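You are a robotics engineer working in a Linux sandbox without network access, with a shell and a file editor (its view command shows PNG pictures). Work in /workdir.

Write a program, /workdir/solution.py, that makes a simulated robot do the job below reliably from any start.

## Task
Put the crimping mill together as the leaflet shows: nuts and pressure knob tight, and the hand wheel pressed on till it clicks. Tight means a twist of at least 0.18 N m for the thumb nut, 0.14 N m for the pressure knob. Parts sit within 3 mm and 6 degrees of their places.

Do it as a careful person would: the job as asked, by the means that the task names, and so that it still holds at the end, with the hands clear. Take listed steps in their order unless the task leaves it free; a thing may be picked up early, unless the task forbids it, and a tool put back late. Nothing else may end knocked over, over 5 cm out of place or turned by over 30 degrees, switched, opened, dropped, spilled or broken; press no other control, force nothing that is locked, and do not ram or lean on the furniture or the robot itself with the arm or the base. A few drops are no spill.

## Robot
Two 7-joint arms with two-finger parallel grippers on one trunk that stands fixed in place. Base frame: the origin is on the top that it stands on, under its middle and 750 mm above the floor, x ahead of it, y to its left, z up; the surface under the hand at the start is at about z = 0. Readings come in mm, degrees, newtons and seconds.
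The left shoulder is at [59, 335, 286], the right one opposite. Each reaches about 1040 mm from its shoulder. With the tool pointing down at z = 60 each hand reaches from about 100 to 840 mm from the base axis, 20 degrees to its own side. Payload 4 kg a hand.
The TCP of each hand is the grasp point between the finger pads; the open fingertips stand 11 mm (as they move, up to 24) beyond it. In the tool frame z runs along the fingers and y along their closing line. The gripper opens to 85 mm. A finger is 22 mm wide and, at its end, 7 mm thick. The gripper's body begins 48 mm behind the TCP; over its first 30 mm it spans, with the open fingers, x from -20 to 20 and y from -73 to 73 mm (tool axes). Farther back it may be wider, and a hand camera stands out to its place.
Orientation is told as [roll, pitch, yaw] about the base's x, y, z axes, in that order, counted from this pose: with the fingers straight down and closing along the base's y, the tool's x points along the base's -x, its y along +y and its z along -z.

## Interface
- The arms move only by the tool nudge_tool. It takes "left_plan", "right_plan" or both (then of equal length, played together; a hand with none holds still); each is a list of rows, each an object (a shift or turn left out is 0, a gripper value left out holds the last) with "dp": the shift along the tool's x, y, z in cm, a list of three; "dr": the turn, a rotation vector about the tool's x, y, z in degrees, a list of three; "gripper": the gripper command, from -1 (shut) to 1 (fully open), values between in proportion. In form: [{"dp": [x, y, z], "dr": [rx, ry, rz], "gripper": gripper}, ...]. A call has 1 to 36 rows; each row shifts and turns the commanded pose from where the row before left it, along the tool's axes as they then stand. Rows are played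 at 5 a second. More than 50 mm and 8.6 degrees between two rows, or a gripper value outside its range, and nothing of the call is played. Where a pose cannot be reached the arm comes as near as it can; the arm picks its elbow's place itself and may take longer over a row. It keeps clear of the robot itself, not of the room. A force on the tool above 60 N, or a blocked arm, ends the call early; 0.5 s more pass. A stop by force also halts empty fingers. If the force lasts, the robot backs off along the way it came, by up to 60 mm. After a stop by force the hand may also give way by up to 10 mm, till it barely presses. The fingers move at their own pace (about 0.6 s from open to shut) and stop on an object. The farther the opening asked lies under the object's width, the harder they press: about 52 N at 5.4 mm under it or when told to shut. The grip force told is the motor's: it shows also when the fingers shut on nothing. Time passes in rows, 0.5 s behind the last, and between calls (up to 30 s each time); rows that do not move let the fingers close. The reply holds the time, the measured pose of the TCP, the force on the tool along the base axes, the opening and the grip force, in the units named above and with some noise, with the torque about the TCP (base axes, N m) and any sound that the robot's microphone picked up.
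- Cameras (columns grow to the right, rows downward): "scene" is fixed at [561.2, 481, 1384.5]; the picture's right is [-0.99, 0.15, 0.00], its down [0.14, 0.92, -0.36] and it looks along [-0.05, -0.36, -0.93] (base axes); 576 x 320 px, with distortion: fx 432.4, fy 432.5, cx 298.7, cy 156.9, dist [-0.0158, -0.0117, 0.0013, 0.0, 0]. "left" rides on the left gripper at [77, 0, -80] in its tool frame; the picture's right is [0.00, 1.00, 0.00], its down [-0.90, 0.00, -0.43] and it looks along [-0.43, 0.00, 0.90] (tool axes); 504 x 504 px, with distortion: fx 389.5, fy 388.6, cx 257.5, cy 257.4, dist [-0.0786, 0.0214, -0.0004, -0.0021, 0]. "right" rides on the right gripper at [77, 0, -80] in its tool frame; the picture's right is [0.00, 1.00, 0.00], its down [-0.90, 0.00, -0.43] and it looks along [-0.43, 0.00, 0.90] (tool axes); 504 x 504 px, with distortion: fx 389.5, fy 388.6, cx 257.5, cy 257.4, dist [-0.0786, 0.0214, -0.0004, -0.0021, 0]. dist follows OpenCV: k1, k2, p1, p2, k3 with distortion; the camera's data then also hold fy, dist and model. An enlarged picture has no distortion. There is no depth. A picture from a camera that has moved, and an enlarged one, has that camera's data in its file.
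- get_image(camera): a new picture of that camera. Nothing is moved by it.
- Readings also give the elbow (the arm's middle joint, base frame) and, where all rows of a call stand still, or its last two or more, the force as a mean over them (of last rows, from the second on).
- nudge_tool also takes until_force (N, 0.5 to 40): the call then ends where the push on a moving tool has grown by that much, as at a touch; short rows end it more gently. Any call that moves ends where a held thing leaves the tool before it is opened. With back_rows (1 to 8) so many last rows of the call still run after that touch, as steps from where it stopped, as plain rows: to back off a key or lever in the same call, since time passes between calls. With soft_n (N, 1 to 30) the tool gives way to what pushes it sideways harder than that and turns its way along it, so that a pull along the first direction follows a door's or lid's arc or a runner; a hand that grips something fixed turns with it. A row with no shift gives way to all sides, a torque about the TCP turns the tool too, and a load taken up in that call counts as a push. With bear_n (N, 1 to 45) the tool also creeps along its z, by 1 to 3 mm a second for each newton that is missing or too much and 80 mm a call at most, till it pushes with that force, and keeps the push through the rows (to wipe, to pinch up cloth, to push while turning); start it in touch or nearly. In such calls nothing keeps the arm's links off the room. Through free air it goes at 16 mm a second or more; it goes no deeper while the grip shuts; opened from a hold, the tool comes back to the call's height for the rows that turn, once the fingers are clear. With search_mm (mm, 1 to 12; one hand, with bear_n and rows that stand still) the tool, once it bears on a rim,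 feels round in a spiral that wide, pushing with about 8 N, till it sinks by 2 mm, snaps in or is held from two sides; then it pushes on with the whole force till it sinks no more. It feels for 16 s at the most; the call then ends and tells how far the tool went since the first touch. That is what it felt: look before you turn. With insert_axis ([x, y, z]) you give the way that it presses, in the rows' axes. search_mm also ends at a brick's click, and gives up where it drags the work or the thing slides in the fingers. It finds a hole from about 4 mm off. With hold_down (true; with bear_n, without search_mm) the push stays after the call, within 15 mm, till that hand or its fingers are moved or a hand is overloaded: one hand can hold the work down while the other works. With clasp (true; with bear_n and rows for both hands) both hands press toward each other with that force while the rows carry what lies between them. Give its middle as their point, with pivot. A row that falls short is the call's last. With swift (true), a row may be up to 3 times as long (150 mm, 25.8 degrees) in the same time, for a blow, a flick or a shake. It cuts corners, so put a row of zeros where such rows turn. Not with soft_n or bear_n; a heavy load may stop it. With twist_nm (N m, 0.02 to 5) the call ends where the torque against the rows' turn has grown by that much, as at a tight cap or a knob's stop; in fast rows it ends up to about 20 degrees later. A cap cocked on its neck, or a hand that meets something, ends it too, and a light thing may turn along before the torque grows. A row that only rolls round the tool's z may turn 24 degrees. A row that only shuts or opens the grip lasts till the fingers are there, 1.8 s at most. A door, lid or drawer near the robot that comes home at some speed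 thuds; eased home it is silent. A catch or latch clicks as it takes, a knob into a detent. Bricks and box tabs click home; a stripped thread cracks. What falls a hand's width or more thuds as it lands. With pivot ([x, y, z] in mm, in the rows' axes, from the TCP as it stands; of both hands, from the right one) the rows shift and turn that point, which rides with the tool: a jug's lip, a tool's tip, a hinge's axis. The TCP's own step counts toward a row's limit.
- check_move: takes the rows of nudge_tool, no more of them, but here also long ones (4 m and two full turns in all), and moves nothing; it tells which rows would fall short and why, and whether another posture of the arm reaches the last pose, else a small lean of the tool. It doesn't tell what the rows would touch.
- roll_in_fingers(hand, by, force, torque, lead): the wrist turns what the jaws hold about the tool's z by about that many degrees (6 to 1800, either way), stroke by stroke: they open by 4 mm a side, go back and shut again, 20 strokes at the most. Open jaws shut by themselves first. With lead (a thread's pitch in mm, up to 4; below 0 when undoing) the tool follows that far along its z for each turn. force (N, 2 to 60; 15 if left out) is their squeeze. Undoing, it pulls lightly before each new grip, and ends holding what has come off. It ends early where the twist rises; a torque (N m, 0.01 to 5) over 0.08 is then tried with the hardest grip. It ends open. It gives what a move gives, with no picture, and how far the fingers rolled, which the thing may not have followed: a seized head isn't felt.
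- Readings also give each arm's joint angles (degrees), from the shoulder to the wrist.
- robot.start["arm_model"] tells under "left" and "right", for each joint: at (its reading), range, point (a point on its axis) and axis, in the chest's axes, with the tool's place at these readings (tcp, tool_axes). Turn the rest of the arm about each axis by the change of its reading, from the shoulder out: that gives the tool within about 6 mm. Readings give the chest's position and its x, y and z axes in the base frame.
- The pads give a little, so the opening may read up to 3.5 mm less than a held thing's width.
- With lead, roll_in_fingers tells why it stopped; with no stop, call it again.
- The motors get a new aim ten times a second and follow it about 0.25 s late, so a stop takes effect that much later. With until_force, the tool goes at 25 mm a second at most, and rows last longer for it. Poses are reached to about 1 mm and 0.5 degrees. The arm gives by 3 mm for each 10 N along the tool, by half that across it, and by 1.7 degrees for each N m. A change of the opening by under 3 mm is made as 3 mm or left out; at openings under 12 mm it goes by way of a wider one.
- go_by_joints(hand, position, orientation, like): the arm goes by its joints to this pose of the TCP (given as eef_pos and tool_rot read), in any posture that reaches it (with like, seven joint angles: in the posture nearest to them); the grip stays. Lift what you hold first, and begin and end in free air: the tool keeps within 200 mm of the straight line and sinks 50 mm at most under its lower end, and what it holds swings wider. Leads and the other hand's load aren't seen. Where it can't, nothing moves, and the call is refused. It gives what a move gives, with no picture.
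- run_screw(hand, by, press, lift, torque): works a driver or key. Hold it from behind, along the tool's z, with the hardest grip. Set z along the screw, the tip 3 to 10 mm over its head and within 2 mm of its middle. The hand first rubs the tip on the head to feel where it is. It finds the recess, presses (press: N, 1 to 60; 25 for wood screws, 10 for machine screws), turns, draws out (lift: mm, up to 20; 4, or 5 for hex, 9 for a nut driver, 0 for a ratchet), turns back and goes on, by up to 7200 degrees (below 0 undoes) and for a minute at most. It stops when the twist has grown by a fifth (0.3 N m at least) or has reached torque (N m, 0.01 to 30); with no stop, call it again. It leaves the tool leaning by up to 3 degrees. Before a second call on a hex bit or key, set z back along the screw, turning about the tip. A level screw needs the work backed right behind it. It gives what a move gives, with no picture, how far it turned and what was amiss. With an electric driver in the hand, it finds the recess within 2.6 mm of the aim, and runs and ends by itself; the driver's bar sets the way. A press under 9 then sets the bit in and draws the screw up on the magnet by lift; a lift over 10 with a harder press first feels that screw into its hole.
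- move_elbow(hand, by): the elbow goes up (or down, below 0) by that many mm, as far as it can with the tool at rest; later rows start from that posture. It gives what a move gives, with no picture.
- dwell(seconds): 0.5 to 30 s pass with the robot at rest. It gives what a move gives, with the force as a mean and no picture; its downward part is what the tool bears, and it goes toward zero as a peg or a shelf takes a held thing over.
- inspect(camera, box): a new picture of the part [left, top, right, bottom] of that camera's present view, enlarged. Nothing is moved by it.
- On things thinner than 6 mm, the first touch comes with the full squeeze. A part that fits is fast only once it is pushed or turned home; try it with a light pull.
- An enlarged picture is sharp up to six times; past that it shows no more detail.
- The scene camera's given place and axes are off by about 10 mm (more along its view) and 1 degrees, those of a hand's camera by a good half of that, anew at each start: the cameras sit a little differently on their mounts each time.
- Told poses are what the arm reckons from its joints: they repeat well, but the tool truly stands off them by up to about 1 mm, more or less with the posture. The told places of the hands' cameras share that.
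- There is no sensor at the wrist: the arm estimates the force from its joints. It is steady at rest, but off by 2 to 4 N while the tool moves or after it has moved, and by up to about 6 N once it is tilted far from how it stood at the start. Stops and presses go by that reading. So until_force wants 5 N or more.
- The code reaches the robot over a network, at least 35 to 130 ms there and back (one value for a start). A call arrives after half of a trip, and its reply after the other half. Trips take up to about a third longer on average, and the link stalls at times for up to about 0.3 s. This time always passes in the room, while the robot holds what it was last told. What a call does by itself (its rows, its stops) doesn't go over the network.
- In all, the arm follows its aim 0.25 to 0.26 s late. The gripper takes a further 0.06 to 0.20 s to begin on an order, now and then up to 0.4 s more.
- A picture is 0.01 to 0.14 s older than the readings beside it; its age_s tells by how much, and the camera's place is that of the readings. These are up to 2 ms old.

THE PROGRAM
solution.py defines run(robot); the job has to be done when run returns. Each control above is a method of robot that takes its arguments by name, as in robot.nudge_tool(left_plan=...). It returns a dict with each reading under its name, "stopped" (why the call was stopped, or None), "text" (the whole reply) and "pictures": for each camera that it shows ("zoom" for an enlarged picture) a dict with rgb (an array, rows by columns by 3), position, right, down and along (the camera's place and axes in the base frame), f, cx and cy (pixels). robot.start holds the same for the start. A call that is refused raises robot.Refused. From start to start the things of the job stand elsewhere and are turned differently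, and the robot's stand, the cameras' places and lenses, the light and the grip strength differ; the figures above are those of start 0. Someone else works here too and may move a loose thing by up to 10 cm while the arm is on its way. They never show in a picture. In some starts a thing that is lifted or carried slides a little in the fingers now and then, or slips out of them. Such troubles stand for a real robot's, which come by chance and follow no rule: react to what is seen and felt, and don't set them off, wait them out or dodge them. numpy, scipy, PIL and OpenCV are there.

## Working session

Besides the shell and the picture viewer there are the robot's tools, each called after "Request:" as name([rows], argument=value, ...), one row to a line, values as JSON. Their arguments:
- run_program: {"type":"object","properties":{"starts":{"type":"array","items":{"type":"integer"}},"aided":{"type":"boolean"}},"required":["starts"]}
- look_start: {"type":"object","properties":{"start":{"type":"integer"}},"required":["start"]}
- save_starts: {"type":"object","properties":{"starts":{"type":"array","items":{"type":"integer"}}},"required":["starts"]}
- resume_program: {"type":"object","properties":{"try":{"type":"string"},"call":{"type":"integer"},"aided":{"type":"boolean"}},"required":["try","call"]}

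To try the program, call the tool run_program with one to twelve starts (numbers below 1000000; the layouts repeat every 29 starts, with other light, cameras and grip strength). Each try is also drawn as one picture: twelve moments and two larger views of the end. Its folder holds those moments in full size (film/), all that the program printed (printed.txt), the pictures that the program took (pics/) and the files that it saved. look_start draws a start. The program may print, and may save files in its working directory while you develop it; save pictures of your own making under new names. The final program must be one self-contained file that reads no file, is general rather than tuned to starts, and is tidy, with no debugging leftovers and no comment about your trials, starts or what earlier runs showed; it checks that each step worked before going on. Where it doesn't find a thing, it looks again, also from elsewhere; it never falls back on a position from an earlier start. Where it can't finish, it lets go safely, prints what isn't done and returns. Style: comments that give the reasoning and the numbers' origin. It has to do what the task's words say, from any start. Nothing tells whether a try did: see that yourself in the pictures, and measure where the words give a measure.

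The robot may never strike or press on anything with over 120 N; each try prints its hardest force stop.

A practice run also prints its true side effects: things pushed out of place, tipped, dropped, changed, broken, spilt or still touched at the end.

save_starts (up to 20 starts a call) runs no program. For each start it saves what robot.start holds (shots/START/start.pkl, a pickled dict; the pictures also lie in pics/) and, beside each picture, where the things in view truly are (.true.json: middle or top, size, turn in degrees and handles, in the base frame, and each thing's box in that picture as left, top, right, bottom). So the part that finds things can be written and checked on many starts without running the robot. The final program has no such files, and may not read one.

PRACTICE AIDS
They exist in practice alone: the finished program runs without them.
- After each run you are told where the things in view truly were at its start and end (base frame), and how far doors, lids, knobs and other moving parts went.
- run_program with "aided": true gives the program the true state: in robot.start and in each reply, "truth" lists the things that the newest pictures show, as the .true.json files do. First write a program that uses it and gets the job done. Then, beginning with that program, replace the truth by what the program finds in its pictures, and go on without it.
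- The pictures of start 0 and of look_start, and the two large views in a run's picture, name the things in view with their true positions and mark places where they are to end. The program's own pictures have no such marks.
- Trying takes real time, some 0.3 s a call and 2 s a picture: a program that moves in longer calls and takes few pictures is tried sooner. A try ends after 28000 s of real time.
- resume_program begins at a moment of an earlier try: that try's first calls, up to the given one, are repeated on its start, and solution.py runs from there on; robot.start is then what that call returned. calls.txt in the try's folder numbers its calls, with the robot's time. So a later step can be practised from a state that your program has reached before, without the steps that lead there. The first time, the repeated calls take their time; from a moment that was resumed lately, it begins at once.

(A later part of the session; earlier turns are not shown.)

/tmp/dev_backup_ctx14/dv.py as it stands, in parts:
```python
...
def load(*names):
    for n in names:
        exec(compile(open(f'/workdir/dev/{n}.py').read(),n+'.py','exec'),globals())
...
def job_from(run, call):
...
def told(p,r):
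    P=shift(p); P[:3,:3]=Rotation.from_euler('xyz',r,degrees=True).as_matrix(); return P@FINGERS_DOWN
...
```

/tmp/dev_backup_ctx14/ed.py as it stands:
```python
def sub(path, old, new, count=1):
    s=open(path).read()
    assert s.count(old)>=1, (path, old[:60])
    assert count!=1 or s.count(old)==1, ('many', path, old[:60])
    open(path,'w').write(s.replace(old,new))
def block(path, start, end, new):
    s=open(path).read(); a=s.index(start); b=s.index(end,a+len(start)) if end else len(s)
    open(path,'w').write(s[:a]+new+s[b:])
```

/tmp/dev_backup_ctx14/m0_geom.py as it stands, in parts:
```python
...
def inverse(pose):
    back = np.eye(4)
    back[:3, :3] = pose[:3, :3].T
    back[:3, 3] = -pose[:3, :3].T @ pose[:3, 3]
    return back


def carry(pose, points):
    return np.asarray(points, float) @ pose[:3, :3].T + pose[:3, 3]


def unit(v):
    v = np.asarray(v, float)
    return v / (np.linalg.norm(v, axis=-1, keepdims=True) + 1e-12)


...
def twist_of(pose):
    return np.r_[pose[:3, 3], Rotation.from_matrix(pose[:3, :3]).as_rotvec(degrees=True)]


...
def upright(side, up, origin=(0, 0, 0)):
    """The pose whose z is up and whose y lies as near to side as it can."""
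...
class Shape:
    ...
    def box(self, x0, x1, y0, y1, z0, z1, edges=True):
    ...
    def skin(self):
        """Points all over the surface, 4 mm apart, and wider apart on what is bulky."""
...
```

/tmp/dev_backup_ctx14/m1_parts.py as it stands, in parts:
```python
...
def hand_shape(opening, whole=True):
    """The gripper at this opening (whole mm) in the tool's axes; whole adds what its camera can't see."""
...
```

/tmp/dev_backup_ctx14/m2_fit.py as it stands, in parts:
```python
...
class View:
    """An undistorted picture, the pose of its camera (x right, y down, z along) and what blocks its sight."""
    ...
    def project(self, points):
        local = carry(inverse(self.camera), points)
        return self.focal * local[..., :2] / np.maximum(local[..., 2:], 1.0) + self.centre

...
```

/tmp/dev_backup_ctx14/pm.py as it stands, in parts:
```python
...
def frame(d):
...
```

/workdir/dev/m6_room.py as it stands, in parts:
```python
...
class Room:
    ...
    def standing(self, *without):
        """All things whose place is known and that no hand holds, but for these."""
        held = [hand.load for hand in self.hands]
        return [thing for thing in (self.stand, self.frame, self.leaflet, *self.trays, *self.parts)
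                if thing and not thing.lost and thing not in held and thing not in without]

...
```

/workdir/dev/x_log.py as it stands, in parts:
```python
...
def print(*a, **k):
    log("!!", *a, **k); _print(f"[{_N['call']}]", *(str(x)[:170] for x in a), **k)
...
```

```bash
cd /workdir/runs; grep -E '#(186|203|223|224|2[34][0-9]) ' 035_start170/log.txt | cut -c1-420 | head -24; grep -E 'leaflet|front|plan paper' 035_start170/log.txt; ls 035_start170/ | grep -E 's01[89]|s02[0-4]'
```

```text
      #186 t=366.8 real=1.6 nudge_ l n=11 {'until_force': 8} p=[354.1, -102.7, 39.2] r=[0.7, -36.6, -119.6] F=[0.9, 0.7, 0.2] M=[0.19, 0.0, 0.28] w=16.7 g=0.0 ["stopped in row 9 (left hand): the force on the tool changed by as much as was asked; the commanded pose now lies on the row's line, as far along as th"] j=[32, 49, -5, 102, -57, 40, -47]
      #203 t=405.1 real=1.8 nudge_ l n=11 {'until_force': 8} p=[353.9, -102.9, 31.6] r=[0.7, -34.7, -120.0] F=[0.6, -0.6, -2.0] M=[0.06, 0.1, 0.16] w=16.7 g=0.1 ["stopped in row 10 (left hand): the force on the tool changed by as much as was asked; the commanded pose now lies on the row's line, as far along as t"] j=[32, 50, -6, 102, -54, 37, -50]
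      #223 t=454.3 real=1.6 nudge_ l n=11 {'until_force': 8} p=[355.0, -102.8, 40.0] r=[0.8, -36.7, -119.9] F=[0.9, -0.6, -1.7] M=[0.03, 0.16, 0.14] w=16.3 g=0.1 ["stopped in row 9 (left hand): the force on the tool changed by as much as was asked; the commanded pose now lies on the row's line, as far along as th"] j=[29, 50, -10, 102, -53, 37, -50]
      #224 t=455.7 real=0.9 nudge_ l n=4  p=[352.9, -101.9, 72.6] r=[-0.1, -38.0, -119.8] F=[2.0, 0.3, -2.5] M=[0.07, 0.34, -0.04] w=16.3 g=0.2 
      #230 t=467.3 real=0.5 move_e r n=0 {'by': 300} p=[419.2, -593.8, 366.2] r=[0.1, 0.0, 144.0] F=[0.2, 0.2, 0.8] M=[0.13, 0.03, 0.09] w=85.1 g=0.1 ['right hand out of reach, approached as far as the arm can: row 1']
      #231 t=472.2 real=2.6 nudge_ r n=21  p=[456.0, -0.6, 312.2] r=[2.7, 30.0, 140.5] F=[2.0, 0.3, 0.1] M=[-0.1, 0.16, -0.15] w=85.1 g=0.2  j=[49, 32, -13, 71, 36, 88, -106]
      #233 t=482.3 real=5.1 nudge_ r n=21  p=[418.9, -594.3, 365.2] r=[-0.4, 0.0, 144.1] F=[-0.1, -1.5, 0.4] M=[0.23, 0.0, -0.01] w=85.1 g=0.0  j=[-28, 18, 13, 74, -4, 88, 5]
      #234 t=483.2 real=0.7 move_e r n=0 {'by': 300} p=[418.9, -594.0, 365.3] r=[-0.4, 0.1, 144.1] F=[-0.1, -1.5, 0.4] M=[0.22, 0.01, -0.02] w=85.1 g=0.0 ['right hand out of reach, approached as far as the arm can: row 1']
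      #235 t=489.0 real=3.2 nudge_ l n=26  p=[377.0, -61.1, 93.5] r=[-0.1, 37.5, 60.4] F=[0.3, 0.1, -2.0] M=[0.02, 0.24, 0.24] w=85.1 g=0.0  j=[7, 49, -35, 101, -21, 36, 105]
      #236 t=490.9 real=1.0 move_e l n=0 {'by': 300} p=[377.1, -60.7, 93.6] r=[-0.1, 37.5, 60.5] F=[-0.6, 0.6, -2.0] M=[0.0, 0.03, 0.37] w=85.1 g=0.1 ['left hand out of reach, approached as far as the arm can: row 1']
      #238 t=492.4 real=0.8 nudge_ l n=4  p=[353.2, -102.9, 74.5] r=[-0.5, 37.2, 60.0] F=[1.2, -0.6, -3.2] M=[0.1, 0.24, 0.11] w=85.1 g=0.0 
      #240 t=499.8 real=3.9 nudge_ l n=1  p=[353.3, -102.7, 74.3] r=[-0.5, 37.3, 60.1] F=[0.9, -0.5, -3.1] M=[0.1, 0.21, 0.15] w=16.7 g=0.0 
      #241 t=501.3 real=0.8 nudge_ l n=4  p=[353.7, -102.2, 68.6] r=[-0.1, 35.0, 59.9] F=[0.4, -1.6, -1.4] M=[0.39, -0.01, 0.21] w=16.7 g=0.2 
      #242 t=503.9 real=1.5 nudge_ l n=10 {'until_force': 8} p=[354.0, -102.0, 28.5] r=[-0.1, 35.0, 59.9] F=[1.9, 0.6, -2.8] M=[-0.11, 0.21, 0.3] w=16.7 g=0.0  j=[29, 51, -11, 101, -50, 36, 127]
      #243 t=505.3 real=0.9 nudge_ l n=1  p=[354.0, -102.0, 28.6] r=[-0.1, 35.0, 59.9] F=[1.8, 0.5, -2.6] M=[-0.12, 0.2, 0.3] w=8.0 g=46.9 
      #244 t=507.2 real=1.6 nudge_ l n=7  p=[354.1, -101.6, 68.8] r=[-0.1, 35.0, 59.9] F=[2.1, 0.6, -1.7] M=[0.02, 0.25, 0.08] w=8.0 g=47.2 
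      #245 t=513.7 real=5.1 nudge_ l n=29  p=[552.7, -15.8, 160.4] r=[0.2, -55.1, -129.3] F=[1.5, -0.5, -1.2] M=[0.07, 0.21, 0.32] w=8.0 g=47.0  j=[20, 65, 19, 49, -62, 103, -51]
      #247 t=515.5 real=1.2 nudge_ l n=5  p=[552.0, -15.0, 88.4] r=[0.3, -55.1, -129.4] F=[0.9, -2.7, -0.7] M=[0.33, 0.08, 0.18] w=8.0 g=46.7 
   leaflet [270.69 -32.58   0.     0.     0.    95.  ]
   leaflet fit [269.72 -33.5    1.88  -0.24   0.4   95.01] 0.7948442074895267
   front 140.6123289328917
   plan paper guide  right cost 0.2 drop 1.0 tilt 1 lean 0 hold 1.00 w 8
   plan paper guide PARK 90[ 345. -120.   19.] right cost 17.4 drop 0.0 tilt 55 lean 35 hold 0.21 w 20
   plan paper guide  left cost 4.5 drop 1.0 tilt 37 lean 55 hold 0.88 w 8
   plan paper guide  left cost 7.4 drop 1.0 tilt 35 lean 55 hold 0.88 w 8
   plan paper guide  left cost 10.5 drop 1.0 tilt 37 lean 55 hold 0.88 w 8
   plan paper guide  left cost 11.6 drop 1.0 tilt 35 lean 55 hold 0.88 w 8
s0183_exampaperguide.jpg
s0200_exampaperguide.jpg
s0220_exampaperguide.jpg
s0239_exampaperguide.jpg
s0249_load.jpg
```

```bash
cd /workdir/dev; export OMP_NUM_THREADS=1; grep -n "def hand_shape" -A 32 m1_parts.py; cat m4_plan.py
```

```text
364:def hand_shape(opening, whole=True):
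365-    """The gripper at this opening (whole mm) in the tool's axes; whole adds what its camera can't see."""
366-    shape, inner, tip = Shape(), opening / 2, finger_tip(opening)
367-    for side in SIDES:
368-        shape.box(-11, 11, side * inner, side * (inner + 7), tip - 37.5, tip, edges=False)
369-        shape.box(-7.5, 7.5, side * inner, side * (inner + 13.5), tip - 38, tip - 7, edges=False)
370-        shape.box(-14, 14, side * (inner + 2), side * (inner + 35), tip - 65, tip - 37, edges=False)
371-        shape.box(-19.5, 19.5, side * min(inner + 2, 13), side * (inner + 13), -60, tip - 39, edges=False)
372-    shape.box(-20, 20, -73, 73, -95, -48, edges=False)
373-    if whole:
374-        shape.box(64, 100, -16, 16, -115, -74, edges=False)
375-        shape.box(-57, -32, -25, 25, -123, -79, edges=False)
376-        shape.rod(ORIGIN, 2, -170, -90, 45, rims=(0, 0), outline=False)
377-        shape.rod(ORIGIN, 2, -360, -170, 68, rims=(0, 0), outline=False)
378-    return shape
379-
380-
# ---------------------------------------------------------------- planning grips
class Relief:
    """The height of all that stands on the table, in cells of 1 mm."""

    CORNER, SIZE = np.array([-200, -950]), np.array([1400, 1900])

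    def __init__(self, things, ground=0.0):
        heights = np.full(self.SIZE, ground, np.float32)
        for thing in things:
            (x, y), patch = relief_patch(thing.kind.shape, tuple(thing.pose.round(4).ravel()))
            part = heights[x:x + patch.shape[0], y:y + patch.shape[1]]
            np.maximum(part, patch, out=part)
        self.grown = {0: heights}

    @classmethod
    def cells(cls, points):
        return np.clip(np.rint(points[..., :2]).astype(int) - cls.CORNER, 0, cls.SIZE - 1)

    def heights(self, points, room=0):
        """The greatest height within room mm (an even number) of each point."""
        if room not in self.grown:
            # Crosses and squares in turn grow it by an octagon, which is near enough to a circle and much quicker.
            crossed = cv2.dilate(self.grown[0], cv2.getStructuringElement(cv2.MORPH_CROSS, (3, 3)), iterations=room // 2)
            self.grown[room] = cv2.dilate(crossed, np.ones((room + 1, room + 1)))
        return self.grown[room][tuple(self.cells(points).T)]

    def lift(self, points, room=0):
        """How far the points have to rise to be clear of everything within room mm; below 0 where they are."""
        return float((self.heights(points, room) - points[:, 2]).max())


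@functools.lru_cache(64)
def relief_patch(shape, pose):
    """The heights of a shape at a pose (16 numbers), found by rays from far above, and the first cell of them."""
    pose, far = np.reshape(pose, (4, 4)), 1e6
    cells = Relief.cells(carry(pose, shape.skin))
    low, high = np.maximum(cells.min(0) - 2, 0), np.minimum(cells.max(0) + 3, Relief.SIZE)
    x, y = np.mgrid[low[0]:high[0], low[1]:high[1]]
    feet, back = np.c_[np.c_[x.ravel(), y.ravel()] + Relief.CORNER, np.zeros(x.size)], inverse(pose)
    entry = shape.entry(carry(back, (*pose[:2, 3], far)), carry(back, feet), 0.0)
    return low, (far * (1 - entry)).reshape(x.shape).astype(np.float32)


APPROACH_SLACK, RELEASE_SLACK = 9, 4    # by how much the fingers stand wider than the part, before and after the grip
TIP_GAP = 0.8                           # between the finger tips and what lies under them
STEEPEST = 56                           # degrees of tilt; beyond, the gripper's body comes down on the table
LEAST_HOLD = 0.2


@functools.cache
def finger_sweep(width, slack):
    """Points all over the hand, both shut on this width and opened by the slack."""
    return np.vstack([hand_shape(round(width + slack)).skin, hand_shape(round(width), False).skin])


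def rising(tool):
    """The way up between the pads, along which the fingers come to a part and leave it."""
    return unit(EZ - tool[2, 1] * tool[:3, 1])


def raised(tool, height):
    return shift(rising(tool) * height / rising(tool)[2]) @ tool


def drawn_back(tool, relief, points, spare=0.0, room=0):
    """The tool's pose, raised till the points are clear of all within room mm, but for spare mm; None if they never are."""
    for _ in range(3):
        lift = relief.lift(carry(tool, points), room) + TIP_GAP - spare
        if lift < 0.05:
            return tool
        tool = raised(tool, lift)
    return None


def way_out(kind, pose, tool, opening):
    """From where the opened hand can rise past the very part that it grips at this pose.

    That is where it stands, or else 30 mm back along its fingers; None if neither will do.
    """
    def fouls(tool, way):
        points, way = carry(inverse(pose) @ tool, hand_shape(round(opening), False).skin), way @ pose[:3, :3]
        near = np.linalg.norm(np.cross(points - kind.middle, way), axis=1) < kind.radius + 1
        return (kind.shape.entry(1e5 * way, points[near], 0.5) < 1).any()

    if not fouls(tool, rising(tool)):
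        return tool
    back = tool @ shift(0, 0, -30)
    return None if fouls(tool, -tool[:3, 2]) or fouls(back, rising(back)) else back


def has_room(kind, pose, tool, width, slack, relief, spare=0.0):
    """Whether the hand can come to this grip and leave it, opened by the slack."""
    out = way_out(kind, pose, tool, width + slack)
    return out is not None and all(relief.lift(carry(place, finger_sweep(width, slack))) <= spare for place in (tool, out))


def cramped(tool, relief, points):
    """A cost for what stands within 2 and 4 mm beside the hand, since places are known to about that."""
    return sum(np.clip(0.3 * relief.lift(carry(tool, points), room), 0, 1.5) for room in (2, 4))


def grips_on(kind, pose, relief):
    """All grips on a part that lies at this pose: (faces, the tool's pose in the part's axes, cost)."""
    grips = []
    for faces in kind.faces:
        if abs((pose @ faces.axes)[2, 1]) > 0.65:
            continue
        points = finger_sweep(faces.width, APPROACH_SLACK)
        for angle, flip in itertools.product(range(0, 360, 5), (0, 180)):
            central = faces.axes @ turn(EY, angle) @ turn(EZ, flip)
            tilt = tilt_of(pose @ central)
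            if tilt > STEEPEST:
                continue
            reach = carry(inverse(central), faces.patch)[:, 2].max() + faces.bite
            deepest = pose @ central @ shift(0, 0, reach - finger_tip(faces.width))
            # A finger is wider than a small part, so beside a rim it may have room only higher up or off the middle.
            for aside, room in ((0, 0), (0, 4), (-5, 0), (5, 0))[:4 if kind.round_about is None else 2]:
                tool = drawn_back(shift(aside * np.cross(rising(deepest), deepest[:3, 1])) @ deepest, relief, points, room=room)
                if tool is None or faces.hold(inverse(pose) @ tool) < LEAST_HOLD:
                    continue
                squeeze = cramped(tool, relief, points)
                if has_room(kind, pose, tool, faces.width, APPROACH_SLACK, relief):
                    grips.append((faces, inverse(pose) @ tool, 0.03 * tilt + 0.1 * abs(aside) + squeeze))
                if not (aside or room or squeeze):
                    break
    return grips


def roomier_steps(points, relief, centre):
    """The best level steps by which a part (its points) could slide to more room, and not far from the centre."""
    def buried(step):
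        return np.count_nonzero(relief.heights(points + step) > points[:, 2] + 2)

    def crowding(step):
        near = [np.mean(relief.heights(points + step, room) > points[:, 2].min() + 6) for room in (4, 12, 20, 30)]
        return sum(near) + np.linalg.norm(step) / 1000 + np.linalg.norm(points.mean(0) + step - centre) / 2000

    steps = [length * turn(EZ, way)[:3, 0] for way in range(0, 360, 20) for length in (15, 25, 40, 60)]
    free = [step for step in steps if all(buried(share * step) <= buried(ORIGIN) + 3 for share in np.arange(1, 7) / 6)]
    return sorted(free, key=crowding)[:16]


class Plan:
    """How a part is moved: by which hand and grip, to which pose, and how far short of that it is let go.

    seat is that pose in the frame's axes, or None if the part is only set down to be taken afresh.
    """

    def __init__(self, hand, faces, grip, target, seat, drop, cost):
        self.hand, self.faces, self.grip, self.target = hand, faces, grip, target
        self.seat, self.drop, self.cost = seat, drop, cost


def plans_for(kind, pose, grips, targets, hands, relief):
    """Yields ways to bring a part from its pose to one of the targets (pose, seat), roughly the cheapest first.

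    hands holds what each hand costs in itself.
    """
    if not grips or not targets:
        return
    seated = targets[0][1] is not None
    held = np.array([grip for _, grip, _ in grips])
    placed = np.array([target for target, _ in targets])[None] @ held[:, None]
    lean = tilt_of(placed)
    fits = np.array([faces.fits or not seated for faces, _, _ in grips])[:, None]
    pairs = np.argwhere(fits & (lean < STEEPEST))
    placed, lean, by_grip = placed[tuple(pairs.T)], lean[tuple(pairs.T)], pairs[:, 0]
    used, by_used = np.unique(by_grip, return_inverse=True)
    common = np.array([grips[g][2] + 4 * (1 - grips[g][0].hold(held[g])) for g in used])[by_used] + 0.05 * lean
    taken, above = pose @ held[used], shift(0, 0, 20 + kind.entry * seated)
    threaded = seated and kind.thread is not None
    costs = np.array([common + extra + 2 * (threaded and ~hand.can_screw(placed))
                      + (0.002 * apart_in_turn(hand.pose, taken)
                         + np.maximum(hand.strain(taken), hand.strain(shift(0, 0, 50) @ taken)))[by_used]
                      + np.maximum(hand.strain(placed), hand.strain(above @ placed)) for hand, extra in hands.items()])
    for h, pair in zip(*np.unravel_index(np.argsort(costs, axis=None), costs.shape)):
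        if not np.isfinite(costs[h, pair]):
            return
        (faces, grip, _), (target, seat) = grips[pairs[pair, 0]], targets[pairs[pair, 1]]
        points, allowed = finger_sweep(faces.width, RELEASE_SLACK), kind.drop * seated
        tool = drawn_back(target @ grip, relief, points, allowed)
        if tool is None:
            continue
        shallower = inverse(target) @ tool
        hold = faces.hold(shallower)
        if not (hold >= LEAST_HOLD and has_room(kind, target, tool, faces.width, RELEASE_SLACK, relief, allowed)
                and has_room(kind, pose, pose @ shallower, faces.width, APPROACH_SLACK, relief)):
            continue
        drop = float(np.clip(relief.lift(carry(tool, points)) + TIP_GAP, 0, allowed))
        more = 4 * (faces.hold(grip) - hold) + 0.03 * drop + (0 if seated else cramped(tool, relief, points))
        yield costs[h, pair], Plan(list(hands)[h], faces, shallower, target, seat, drop, costs[h, pair] + more)


def cheapest(plans):
    """The best of plans that come with a rising lower bound of their cost; None if there is none."""
    best = None
    for bound, plan in plans:
        if best and bound >= best.cost:
            break
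        if not best or plan.cost < best.cost:
            best = plan
    return best
```

```bash
cd /workdir/dev; export OMP_NUM_THREADS=1; cat > _t.py <<'EOF'
from dv import *
from scipy.spatial import cKDTree
job=job_from('035_start170',194)
h=job.hands[0]
print('frame',twist_of(job.frame.pose))
for p,r in (([354.1, -102.7, 39.2],[0.7, -36.6, -119.6]),([353.9, -102.9, 31.6],[0.7, -34.7, -120.0]),([355.0, -102.8, 40.0],[0.8, -36.7, -119.9]),([354.0, -102.0, 28.5],[-0.1, 35.0, 59.9])):
    P=told(np.add(p,h.offset),r); sk=hand_shape(17).skin; pts=carry(P,sk)
    out=[]
    for t in job.standing():
        q=carry(t.pose,t.kind.shape.skin); d,i=cKDTree(q).query(pts)
        if d.min()<45: out.append((round(d.min(),1),t.kind.name,sk[d.argmin()].round(),carry(inverse(P),q[i[d.argmin()]]).round(), t.kind.shape.skin[i[d.argmin()]].round()))
    print(p, 'low', pts[:,2].min().round(1)); [print('   ',o) for o in sorted(out,key=lambda o:o[0])]
EOF
python3 _t.py
```

```text
frame [493.49 -50.91   0.54  -0.03   0.01 140.71]
[354.1, -102.7, 39.2] low 12.3
    (np.float64(4.1), 'paper guide', array([-7., -8., 25.]), array([-7., -4., 25.]), array([ 4.,  4., -0.]))
    (np.float64(9.9), 'frame', array([  40.,   21., -100.]), array([ 46.,  28., -98.]), array([64., 30., 90.]))
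    (np.float64(16.9), 'delivery table', array([ 14.,  44., -32.]), array([ 31.,  44., -33.]), array([40., 25., 41.]))
    (np.float64(40.9), 'feed table', array([100.,  16., -96.]), array([114.,  54., -95.]), array([48., 25., 41.]))
[353.9, -102.9, 31.6] low 4.5
    (np.float64(4.3), 'paper guide', array([-4., -8., 18.]), array([-4., -4., 18.]), array([4., 0., 7.]))
    (np.float64(8.7), 'frame', array([  40.,   21., -100.]), array([  46.,   26., -101.]), array([66., 30., 88.]))
    (np.float64(12.5), 'delivery table', array([ 20.,  49., -48.]), array([ 28.,  48., -38.]), array([36., 25., 41.]))
    (np.float64(39.8), 'feed table', array([100.,  16., -96.]), array([114.,  53., -98.]), array([48., 25., 41.]))
[355.0, -102.8, 40.0] low 13.1
    (np.float64(3.4), 'paper guide', array([-11.,  -8.,  25.]), array([-12.,  -5.,  24.]), array([ 4.,  8., -4.]))
    (np.float64(9.3), 'frame', array([  40.,   21., -100.]), array([ 46.,  27., -97.]), array([64., 30., 90.]))
    (np.float64(17.0), 'delivery table', array([ 14.,  44., -32.]), array([ 31.,  47., -32.]), array([36., 25., 41.]))
    (np.float64(39.6), 'feed table', array([100.,  16., -93.]), array([115.,  53., -94.]), array([48., 25., 41.]))
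[354.0, -102.0, 28.5] low 1.6
    (np.float64(1.0), 'frame', array([-50., -25., -95.]), array([-50., -26., -94.]), array([66., 30., 76.]))
    (np.float64(4.2), 'paper guide', array([ 7., -8., 21.]), array([ 7., -4., 21.]), array([-4., -4.,  3.]))
    (np.float64(8.8), 'delivery table', array([-20., -49., -48.]), array([-25., -48., -41.]), array([36., 25., 41.]))
```

```bash
cd /workdir/dev; export OMP_NUM_THREADS=1; cat > _t.py <<'EOF'
from dv import *
f='/workdir/runs/035_start152/pics/009_scene.png'; j=json.load(open(f[:-4]+'.json')); print({k:v for k,v in j.items()})
rgb=cv2.imread(f); v=View(np.ascontiguousarray(rgb[:,:,::-1]),j['f'],(j['cx'],j['cy']),upright(j['down'],j['along'],j['position']))
P=told([420.2,595.5,365.1],[0,0,-144.1])
print('camera in tool', carry(inverse(P), v.camera[:3,3]))
S=3; im=cv2.resize(rgb,None,fx=S,fy=S,interpolation=cv2.INTER_CUBIC); im2=im.copy()
for u in v.project(carry(P,hand_shape(85).skin)): cv2.circle(im2,(int(u[0]*S),int(u[1]*S)),1,(0,255,0),-1)
cv2.imwrite('/tmp/o.png',np.hstack([im[:,550:1250],im2[:,550:1250]]))
EOF
python3 _t.py
```

```text
{'position': [423.8, 844.8, 716.5], 'right': [-0.9989, -0.0466, 0.0], 'down': [-0.0297, 0.6359, -0.7712], 'along': [0.0359, -0.7704, -0.6366], 'f': 369.6, 'cx': 298.7, 'cy': 156.9, 'fy': 369.6, 'dist': [-0.0158, -0.0117, 0.0013, 0.0, 0], 'model': 'radial', 'age_s': 0.127}
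camera in tool [ 149.1  -199.83 -351.4 ]
```

View /tmp/o.png

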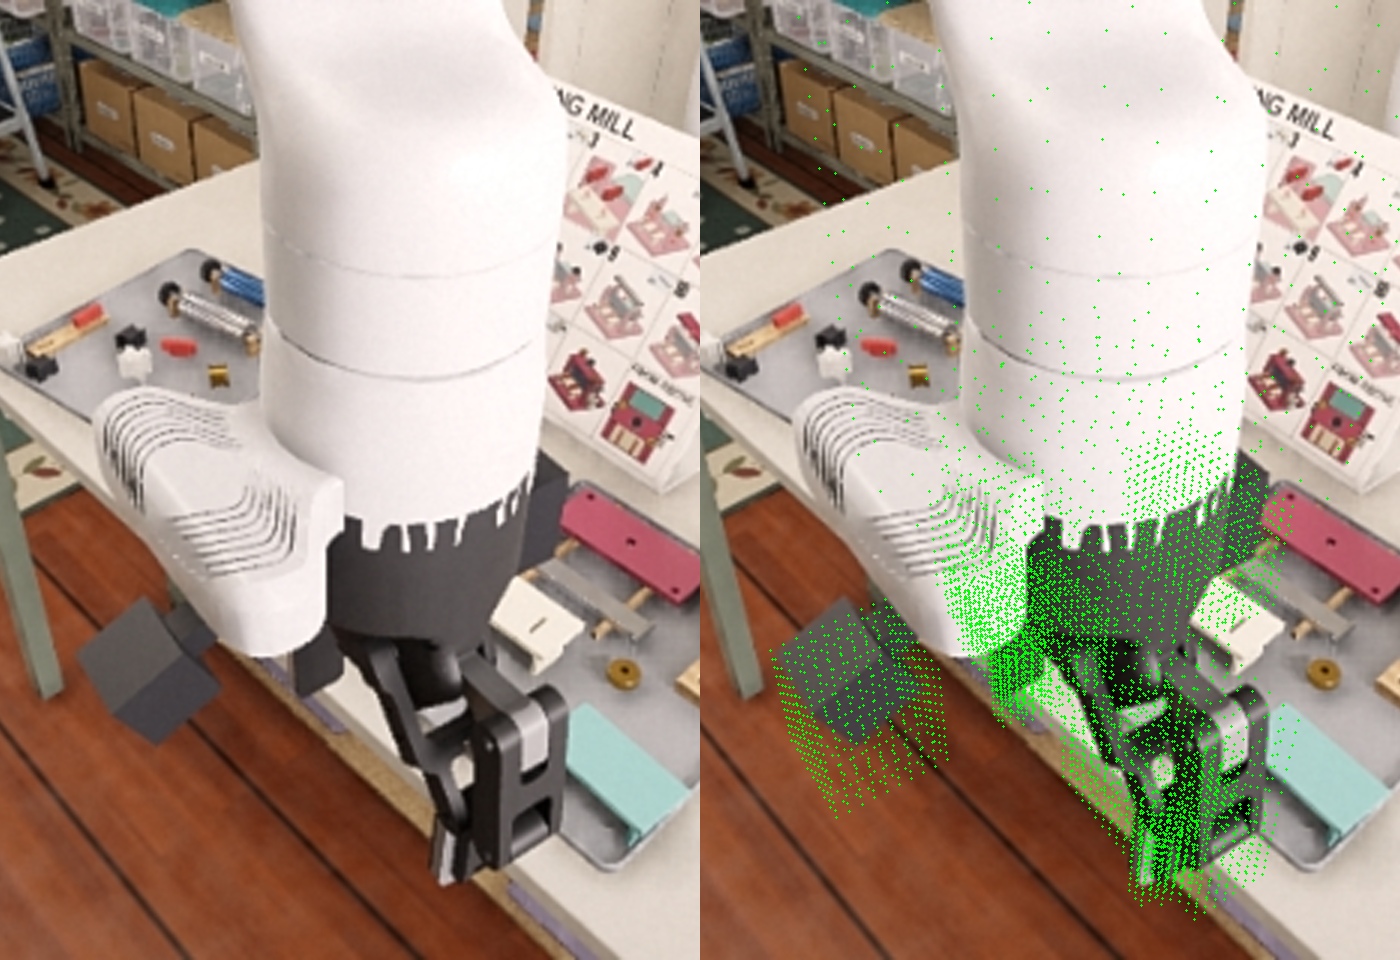

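```bash
cd /workdir/dev; export OMP_NUM_THREADS=1; cat > _t.py <<'EOF'
from dv import *
job=job_from('035_start170',194); h=job.hands[0]
for p,r in (([354.1, -102.7, 39.2],[0.7, -36.6, -119.6]),([353.9, -102.9, 31.6],[0.7, -34.7, -120.0]),([355.0, -102.8, 40.0],[0.8, -36.7, -119.9])):
    P=told(np.add(p,h.offset),r)
    print(carry(inverse(P)@job.frame.pose,np.array([[54,10.4,88],[66,10.4,88],[54,30,88],[66,30,88],[60,-20,109.]])).round().tolist())
c=[]
for s in range(29):
    st=pickle.load(open(f'/workdir/shots/{s}/start.pkl','rb'))
    for side in ('left','right'):
        P=told(st[side+'_eef_pos'],st[side+'_tool_rot'])
        for cam,p in st['pictures'].items():
            if cam==side: continue
            v=View(p['rgb'],p['f'],(p['cx'],p['cy']),upright(p['down'],p['along'],p['position']))
            e=carry(inverse(P),v.camera[:3,3])-(50,0,-110); u=v.project(carry(P,np.array([[50,0,-110.]])))[0]
            if (u>20).all() and (u<v.size-20).all() and carry(inverse(v.camera),P[:3,3])[2]>0: c.append((np.linalg.norm(e)/p['f'],s,side,cam,unit(e).round(2),v,P))
c.sort(key=lambda e:e[0]/ (abs(e[4][1])+.01)**2)
ims=[]
for e in c[:6]:
    print(e[:5]); v,P=e[5:]
    u=v.project(carry(P,np.array([[30,0,-110.]])))[0]; half=130/e[0]; S=230/half
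    M=np.array([[S,0,230-S*u[0]],[0,S,230-S*u[1]]]); im=cv2.warpAffine(v.rgb[:,:,::-1],M,(460,460),flags=cv2.INTER_CUBIC)
    for x in range(0,101,20):
        for z in range(-200,-59,20):
            q=M@np.r_[v.project(carry(P,np.array([[x,0,z*1.]])))[0],1]; cv2.circle(im,(int(q[0]),int(q[1])),2,(0,0,255) if z==-100 else (0,200,0),-1)
    ims.append(im)
cv2.imwrite('/tmp/o.png',np.vstack([np.hstack(ims[:3]),np.hstack(ims[3:])]))
EOF
python3 _t.py
```

```text
[[61.0, 42.0, -106.0], [63.0, 30.0, -108.0], [46.0, 39.0, -95.0], [47.0, 27.0, -96.0], [73.0, 42.0, -142.0]]
[[61.0, 42.0, -111.0], [62.0, 30.0, -112.0], [45.0, 38.0, -100.0], [46.0, 26.0, -101.0], [74.0, 41.0, -146.0]]
[[61.0, 41.0, -106.0], [63.0, 29.0, -107.0], [46.0, 38.0, -94.0], [47.0, 26.0, -96.0], [74.0, 41.0, -141.0]]
(np.float64(2.791174432330254), 11, 'right', 'scene', array([-0.15,  0.61, -0.78]))
(np.float64(2.886630727044142), 26, 'right', 'scene', array([-0.15,  0.57, -0.81]))
(np.float64(2.779102831028823), 12, 'right', 'scene', array([-0.22,  0.53, -0.82]))
(np.float64(2.031206862951428), 23, 'right', 'scene', array([-0.87, -0.41, -0.29]))
(np.float64(2.6166252309226947), 18, 'right', 'scene', array([-0.46,  0.44, -0.77]))
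(np.float64(2.1493587362142694), 25, 'right', 'scene', array([-0.78, -0.36, -0.51]))
```

View /tmp/o.png

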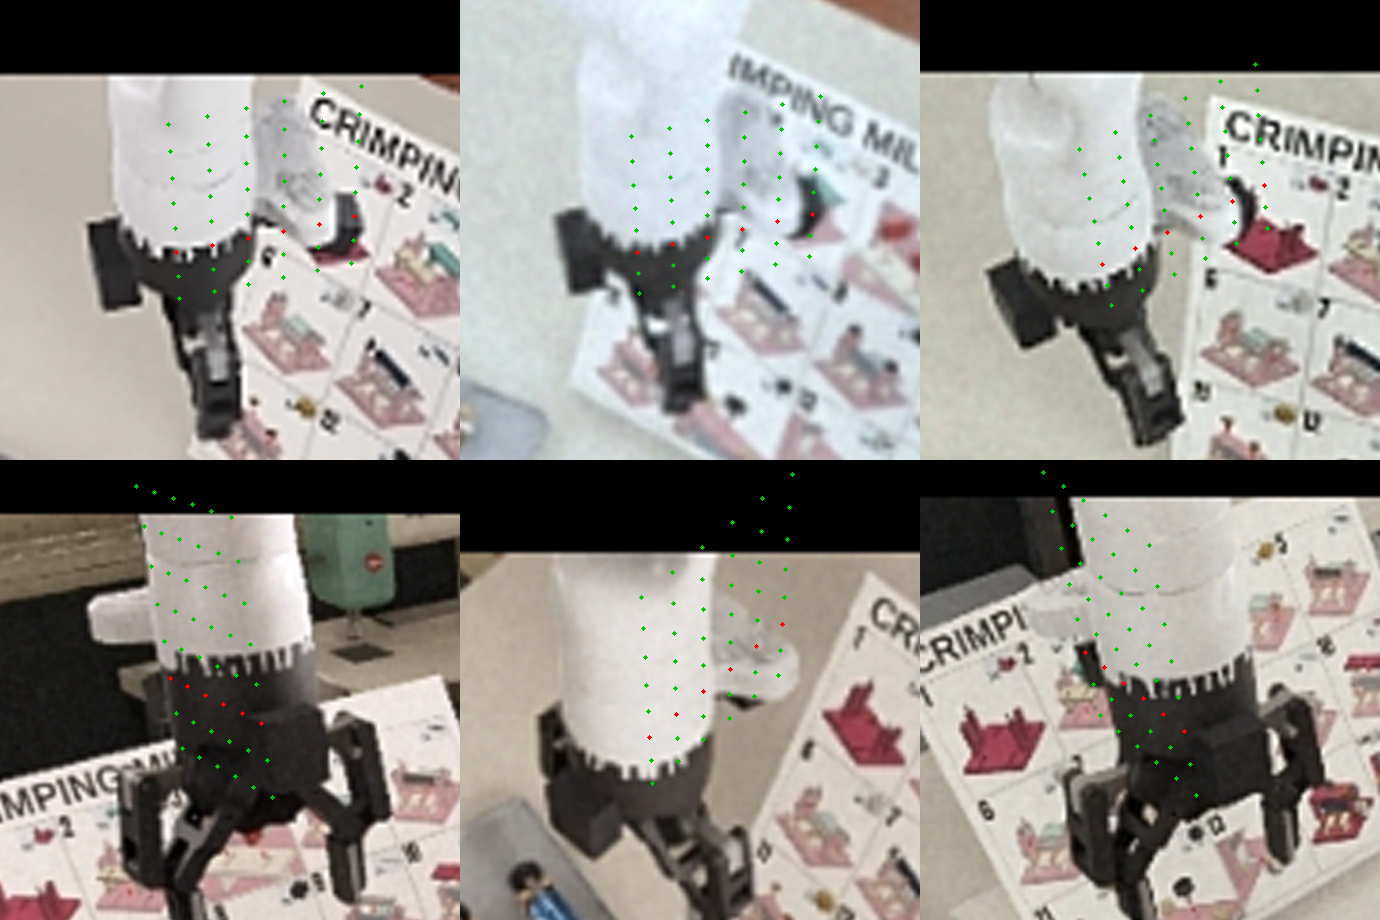

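```bash
cd /workdir/dev; export OMP_NUM_THREADS=1; cat > _e.py <<'EOF'
from ed import *
sub('m1_parts.py', '''        shape.box(64, 100, -16, 16, -115, -74, edges=False)
        shape.box(-57, -32, -25, 25, -123, -79, edges=False)
''', '''        shape.box(64, 100, -16, 16, -115, -74, edges=False)     # the camera, its bracket, and the housing behind it
        shape.box(40, 64, -10, 10, -115, -95, edges=False)
        shape.box(35, 77, -47, 47, -190, -137, edges=False)
        shape.box(-57, -32, -25, 25, -123, -79, edges=False)
''')
EOF
python3 -c "
from dv import *
print(len(hand_shape(20).skin))"; python3 _e.py; python3 -c "
from dv import *
print(len(hand_shape(20).skin))"; grep -n "def skin" -B2 -A22 m0_geom.py; grep -n "def box" -A22 m0_geom.py
cd ../runs; echo 194; grep -E '#(24[5-9]|25[0-9]) |^!!' 035_start194/log.txt | cut -c1-330 | head -16
```

```text
4912
6594
239-
240-    @functools.cached_property
241:    def skin(self):
242-        """Points all over the surface, 4 mm apart, and wider apart on what is bulky."""
243-        def spread(half, step):
244-            return np.linspace(-half, half, int(np.ceil(2 * half / step)) + 1)
245-
246-        points = []
247-        for pose, half in self.boxes:
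248-            step = max(4.0, half.max() / 12)
249-            grid = np.stack(np.meshgrid(*[spread(h, step) for h in half]), -1).reshape(-1, 3)
250-            points.append(carry(pose, grid[np.isclose(np.abs(grid), half).any(1)]))
251-        for pose, radius, half in self.rods:
252-            step = max(4.0, radius / 4)
253-            rings = [(radius, z) for z in spread(half, step)]
254-            rings += [(r, z) for r in np.arange(radius - step, 0, -step) for z in (-half, half)]
255-            for r, z in rings:
256-                at = spread(np.pi, step / max(r, 2 * step))
257-                points.append(carry(pose, np.c_[r * np.cos(at), r * np.sin(at), np.full(len(at), z)]))
258-        return np.vstack(points)
259-
260-    @functools.cached_property
261-    def diagonals(self):
262-        """For each edge point the way out of its box, midway between the two faces."""
263-        ways = np.zeros_like(self.points)
155:    def box(self, x0, x1, y0, y1, z0, z1, edges=True):
156-        low, high = np.minimum((x0, y0, z0), (x1, y1, z1)), np.maximum((x0, y0, z0), (x1, y1, z1))
157-        self.boxes.append((shift((low + high) / 2), (high - low) / 2))
158-        if edges:
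159-            self.rectangle(x0, x1, y0, y1, z0)
160-            self.rectangle(x0, x1, y0, y1, z1)
161-            for x, y in itertools.product((x0, x1), (y0, y1)):
162-                self.line((x, y, z0), (x, y, z1))
163-
164-    def rod(self, centre, axis, first, last, radius, rims=(1, 1), outline=True):
165-        """A cylinder along a coordinate axis, from centre + first to centre + last."""
166-        along = np.eye(3)[axis]
167-        entry = (shift(centre + along * (first + last) / 2) @ swing(EZ, along), radius, abs(last - first) / 2)
168-        self.rods.append(entry)
169-        if outline:
170-            self.outlined.append(entry)
171-        for end, wanted in zip((first, last), rims):
172-            if wanted:
173-                self.arc(centre + along * end, axis, radius)
174-
175-    def include(self, other, pose):
176-        """Adds another shape, which stands at this pose."""
177-        self.add_edge(carry(pose, other.points), other.tangents @ pose[:3, :3].T, other.sunk)
194
      #246 t=482.5 real=1.2 nudge_ r n=3  p=[395.2, 61.2, 58.2] r=[0.4, -44.6, -30.5] F=[1.9, 0.4, -1.2] M=[0.01, -0.11, -0.1] w=20.0 g=41.2 
      #247 t=484.8 real=1.9 nudge_ r n=9 {'until_force': 6} p=[394.7, 62.0, 35.4] r=[-0.2, -46.0, -29.6] F=[-0.1, -2.5, 2.4] M=[0.12, -0.5, 0.15] w=20.0 g=40.7 
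      #248 t=486.6 real=1.1 nudge_ r n=1  p=[394.5, 62.0, 35.3] r=[-0.2, -46.0, -29.6] F=[0.8, -1.8, -1.7] M=[0.16, -0.43, 0.17] w=23.7 g=0.0 
      #249 t=488.4 real=1.0 nudge_ r n=6  p=[394.9, 62.4, 68.6] r=[-0.2, -46.0, -29.6] F=[1.0, 1.0, -2.8] M=[0.0, -0.28, -0.25] w=23.7 g=0.1 
      #250 t=489.7 real=0.7 nudge_ r n=1  p=[394.9, 62.4, 68.4] r=[-0.2, -46.0, -29.6] F=[1.0, 0.8, -2.7] M=[0.03, -0.28, -0.23] w=84.9 g=0.0 
      #251 t=498.0 real=4.6 nudge_ r n=36  p=[416.1, -483.4, 305.7] r=[2.2, 7.2, 166.5] F=[-1.0, -0.3, -1.7] M=[0.19, 0.02, 0.04] w=84.9 g=0.0 ['right hand out of reach, approached as far as the arm can: row 35 (row 35: joint 5, 7 at its end (1 is at the shoulder); short by 16.0 mm and 4.0 degr'] j=[-42, 8, -22, 100, -176, -66, 
      #252 t=498.8 real=0.5 nudge_ r n=6  p=[415.8, -486.6, 306.4] r=[2.2, 7.2, 166.0] F=[-1.0, 1.7, -1.4] M=[-0.15, -0.12, -0.13] w=84.9 g=0.0 ['right hand out of reach, approached as far as the arm can: row 1 (row 1: joint 5, 7 at its end (1 is at the shoulder); short by 18.0 mm and 4.0 degree']
      #253 t=499.9 real=0.7 nudge_ r n=3  p=[415.9, -485.8, 366.6] r=[2.2, 7.3, 166.0] F=[0.0, 1.0, -3.3] M=[-0.09, -0.02, -0.15] w=84.9 g=0.0 
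      #254 t=501.6 real=0.9 nudge_ r n=5  p=[418.8, -594.7, 366.1] r=[2.2, 6.9, 165.9] F=[-1.9, 0.9, -0.3] M=[0.01, -0.26, -0.21] w=84.9 g=0.1 
!! Trying again: go_by_joints was refused: it found no way there; nothing moved.
      #255 t=502.4 real=0.4 nudge_ l n=1  p=[420.0, 594.1, 367.5] r=[-0.3, 0.0, -143.9] F=[-0.1, -1.4, -0.1] M=[0.19, 0.03, -0.06] w=85.1 g=0.0 
      #256 t=503.2 real=0.4 nudge_ r n=1  p=[418.6, -594.8, 365.7] r=[2.3, 6.9, 165.9] F=[-0.6, 0.2, -1.1] M=[0.08, -0.07, -0.2] w=84.9 g=0.1 
      #257 t=504.4 real=0.7 nudge_ r n=4  p=[418.5, -596.7, 365.7] r=[0.3, 2.4, 152.3] F=[-1.3, 0.7, 0.8] M=[-0.08, -0.25, -0.06] w=84.9 g=0.0 ['right hand out of reach, approached as far as the arm can: row 3 (row 3: joint 5, 7 at its end (1 is at the shoulder); short by 1.0 mm and 7.0 degrees']
      #258 t=520.1 real=8.6 go_by_ r n=0 {'position': [419.9, -594.9, 365.8], 'orientation': [0, 0, np.float64(143.999999999856)], 'like': [-36, 20, 0, 85, 0, 75, 0]} p=[420.4, -595.1, 365.6] r=[0.0, 0.1, 143.9] F=[-1.1, 0.0, -1.0] M=[0.29, -0.17, -0.23] w=84.9 g=0.1 
      #259 t=521.0 real=0.6 move_e r n=0 {'by': 300} p=[420.4, -595.1, 365.6] r=[0.0, 0.1, 143.8] F=[-1.1, 0.0, -0.9] M=[0.29, -0.17, -0.24] w=84.9 g=0.0 ['right hand out of reach, approached as far as the arm can: row 1']
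!! Trying again: the lower roller has left the fingers.
```

```bash
cd /workdir/runs; F='grep -v ^......# '; echo 172; sed -n '/== thumb nut/,/== pressure knob/p' 035_start172/log.txt | grep -v '^      #' | grep -vE '^   (frame True)' | grep -vE "read .* merit 0\.[0-3]" | cut -c1-150 | head -50;  echo 148; sed -n '/== thumb nut/,/== hand wheel/p' 035_start148/log.txt | grep -v '^      #' | grep -vE '^   (frame True)' | grep -vE "read .* merit 0\.[0-3]" | cut -c1-150 | head -70
```

```text
172
== thumb nut at call 467 t 734.0 real 1374 cpu 254
!! Trying again: the thumb nut isn't seen where it lay.
== thumb nut at call 476 t 757.3 real 1405 cpu 267
   read thumb nut merit 0.74 at [288.  276.6  12.5] tilt 3
   read pressure knob merit 0.40 at [113.7 -10.   12. ] tilt 59
   sought thumb nut
   read thumb nut merit 0.83 at [288.4 276.3  11.4] tilt 0 moved [ 0.86 -0.56 -1.03 -1.54 -3.   -0.04]
   plan thumb nut  left cost 3.2 drop 0.0 tilt 15 lean 15 hold 1.00 w 25.6
   load firm 0.97 n 230 slid 0.97  moved [ 0.21 -0.11  0.35  0.12 -0.04 -0.03]
   load firm 0.96 n 230 slid 0.96  moved [-0.    0.01  0.01 -0.01  0.03  0.  ]
   inserted [-0.67 -0.05  5.96 -0.17  0.    0.17]
   turned True [   0.46    0.35   -2.1     0.41    0.06 -169.23]
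   seat thumb nut off [-0.47  0.06 -0.01 -0.23 -0.33 -0.  ] 12 [(0.76, 538, 97.8), (0.75, 536, 97.9), (0.39, 548, 102.6)]
== thumb nut at call 533 t 1041.3 real 1862 cpu 293
!! Trying again: the thumb nut isn't seen where it lay.
== thumb nut at call 545 t 1082.7 real 1899 cpu 305
   tumbled thumb nut merit 0.00 None
   read pressure knob merit 0.40 at [806.9  -8.6  16.6] tilt 90
   tumbled thumb nut merit 0.14 (array([598.3,  96.1,  11.7]), 97)
   read pressure knob merit 0.43 at [489.8 262.   17. ] tilt 60
   read pressure knob merit 0.42 at [497.3 250.4  11.9] tilt 60
   tumbled thumb nut merit 0.20 (array([385.9, 367.2,  30.7]), 80)
   tumbled thumb nut merit 0.00 None
   read thumb nut merit 0.83 at [ 88.3 230.2   8.8] tilt 24
   read thumb nut merit 0.83 at [ 88.5 230.2   8.9] tilt 25
   read thumb nut merit 0.82 at [ 88.4 230.1   8.9] tilt 25
   read pressure knob merit 0.77 at [117.7  10.9  16.9] tilt 0
   read pressure knob merit 0.61 at [117.    5.8  18.5] tilt 31
   sought thumb nut
   read thumb nut merit 0.88 at [ 88.6 230.3   8.7] tilt 24 moved [  0.09  -0.18  -0.15   0.07  -1.59 -30.77]
   plan thumb nut  left cost 10.9 drop 0.0 tilt 31 lean 55 hold 0.81 w 25.6
   load firm 0.91 n 234 slid 0.90  moved [ 0.59 -0.03  0.48 -0.37 -0.79  0.52]
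   load firm 0.88 n 234 slid 0.87  moved [-0.    0.08 -0.06  0.16 -0.04 -0.22]
   inserted [ 0.53 -0.38  6.08 -0.3   0.02 -0.1 ]
   turned True [   0.86    0.4     0.4    -0.07    0.14 -168.15]
   seat thumb nut off [-0.08 -0.01 -0.16 -0.32  0.19 -0.  ] 6 [(0.96, 266, 99.0), (0.95, 266, 98.0), (0.36, 268, 106.9)]
== pressure knob at call 669 t 1545.0 real 2663 cpu 454
148
== thumb nut at call 587 t 1087.9 real 2413 cpu 1027
   read thumb nut merit 0.88 at [522.1 357.7   7. ] tilt 0 moved [-0.12 -0.57 -0.16 -0.12  0.21 -0.01]
   plan thumb nut  left cost 0.2 drop 0.0 tilt 0 lean 0 hold 1.00 w 25.6
!! Trying again: the thumb nut has left the fingers.
== thumb nut at call 605 t 1129.6 real 2450 cpu 1033
   read thumb nut merit 0.86 at [581.7 -21.2   6.6] tilt 0
   read thumb nut merit 0.84 at [581.7 -21.3   6.7] tilt 0
   read thumb nut merit 0.86 at [581.7 -21.3   6.7] tilt 0
   read thumb nut merit 0.48 at [576.8 -26.   12.7] tilt 90
   read thumb nut merit 0.72 at [581.5 -23.4  10.1] tilt 14
   read thumb nut merit 0.86 at [581.6 -21.3   6.6] tilt 0
   sought thumb nut
   read thumb nut merit 0.51 at [581.3 -21.    7.3] tilt 0 moved [-0.43  0.27  0.63 -0.01  0.16 -0.  ]
   plan thumb nut  right cost 0.1 drop 0.0 tilt 0 lean 0 hold 1.00 w 25.6
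   load firm 0.98 n 222 slid 0.98  moved [0.08 0.01 0.32 0.06 0.02 0.  ]
   load firm 0.98 n 220 slid 0.98  moved [-0.02 -0.03 -0.02 -0.02  0.03 -0.  ]
   inserted [-0.07  0.09  6.04  0.1  -0.03 -0.06]
   turned True [   0.23   -0.09    0.54    0.2    -0.32 -145.46]
   seat thumb nut off [-0.07  0.17  1.46 -1.63 -1.79  0.  ] 6 [(0.94, 266, 99.1), (0.92, 266, 97.9), (0.89, 266, 100.0)]
== thumb nut at call 649 t 1377.8 real 2882 cpu 1053
   read thumb nut merit 0.89 at [623.9 302.3  12.2] tilt 4 moved [-0.36 -0.93  1.61 -0.73  3.24 19.69]
   plan thumb nut  left cost 0.4 drop 0.0 tilt 4 lean 0 hold 1.00 w 25.6
   load firm 1.00 n 218 slid 1.00  moved [ 0.02 -0.28  0.16 -0.27  0.3  -0.  ]
   load firm 0.99 n 218 slid 0.99  moved [ 0.01  0.04  0.01  0.02 -0.01  0.  ]
   inserted [-0.37 -0.07  5.86 -0.22 -0.16  0.02]
   turned True [ -0.55  -0.31   0.26  -0.22  -0.24 -11.28]
   seat thumb nut off [-0.38 -0.05  0.18 -0.33  3.34  0.  ] 6 [(0.94, 266, 98.6), (0.91, 266, 99.3), (0.47, 268, 104.6)]
== pressure knob at call 684 t 1612.2 real 3281 cpu 1059
!! Trying again: the pressure knob isn't seen where it lay.
== pressure knob at call 694 t 1630.3 real 3297 cpu 1061
   read pressure knob merit 0.73 at [557.7 258.2  23.2] tilt 95
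   read pressure knob merit 0.61 at [576.2 245.9  21. ] tilt 84
   read pressure knob merit 0.47 at [558.4 252.5  14.2] tilt 58
   sought pressure knob
   read pressure knob merit 0.82 at [557.5 258.2  22.7] tilt 96 moved [ 0.39 -0.18 -0.11 -1.08  1.01 44.38]
   plan pressure knob  left cost 8.6 drop 0.0 tilt 49 lean 55 hold 1.00 w 33.6
!! Trying again: the fingers met something on their way down to the pressure knob.
== pressure knob at call 722 t 1678.7 real 3348 cpu 1076
   read pressure knob merit 0.83 at [558.4 258.4  22.5] tilt 96 moved [ 0.38  0.78  0.64  0.32 -0.59  0.46]
   plan pressure knob  left cost 11.4 drop 0.0 tilt 49 lean 55 hold 1.00 w 33.6
   load firm 0.99 n 270 slid 0.99  moved [-0.03  0.02  0.32  0.06 -0.05  0.08]
   load firm 0.99 n 270 slid 0.99  moved [-0.01 -0.02  0.01  0.01  0.04  0.01]
   inserted [-0.41  1.21  6.53  0.29  0.03  0.03]
   turned True [   0.04    0.69    0.9     0.56    0.09 -128.22]
   seat pressure knob off [-0.03  0.19 -0.6   1.39  0.74 -0.  ] 5 [(0.86, 306, 87.2), (0.76, 304, 89.2), (0.68, 304, 92.4)]
== hand wheel at call 765 t 1875.2 real 3653 cpu 1083
```

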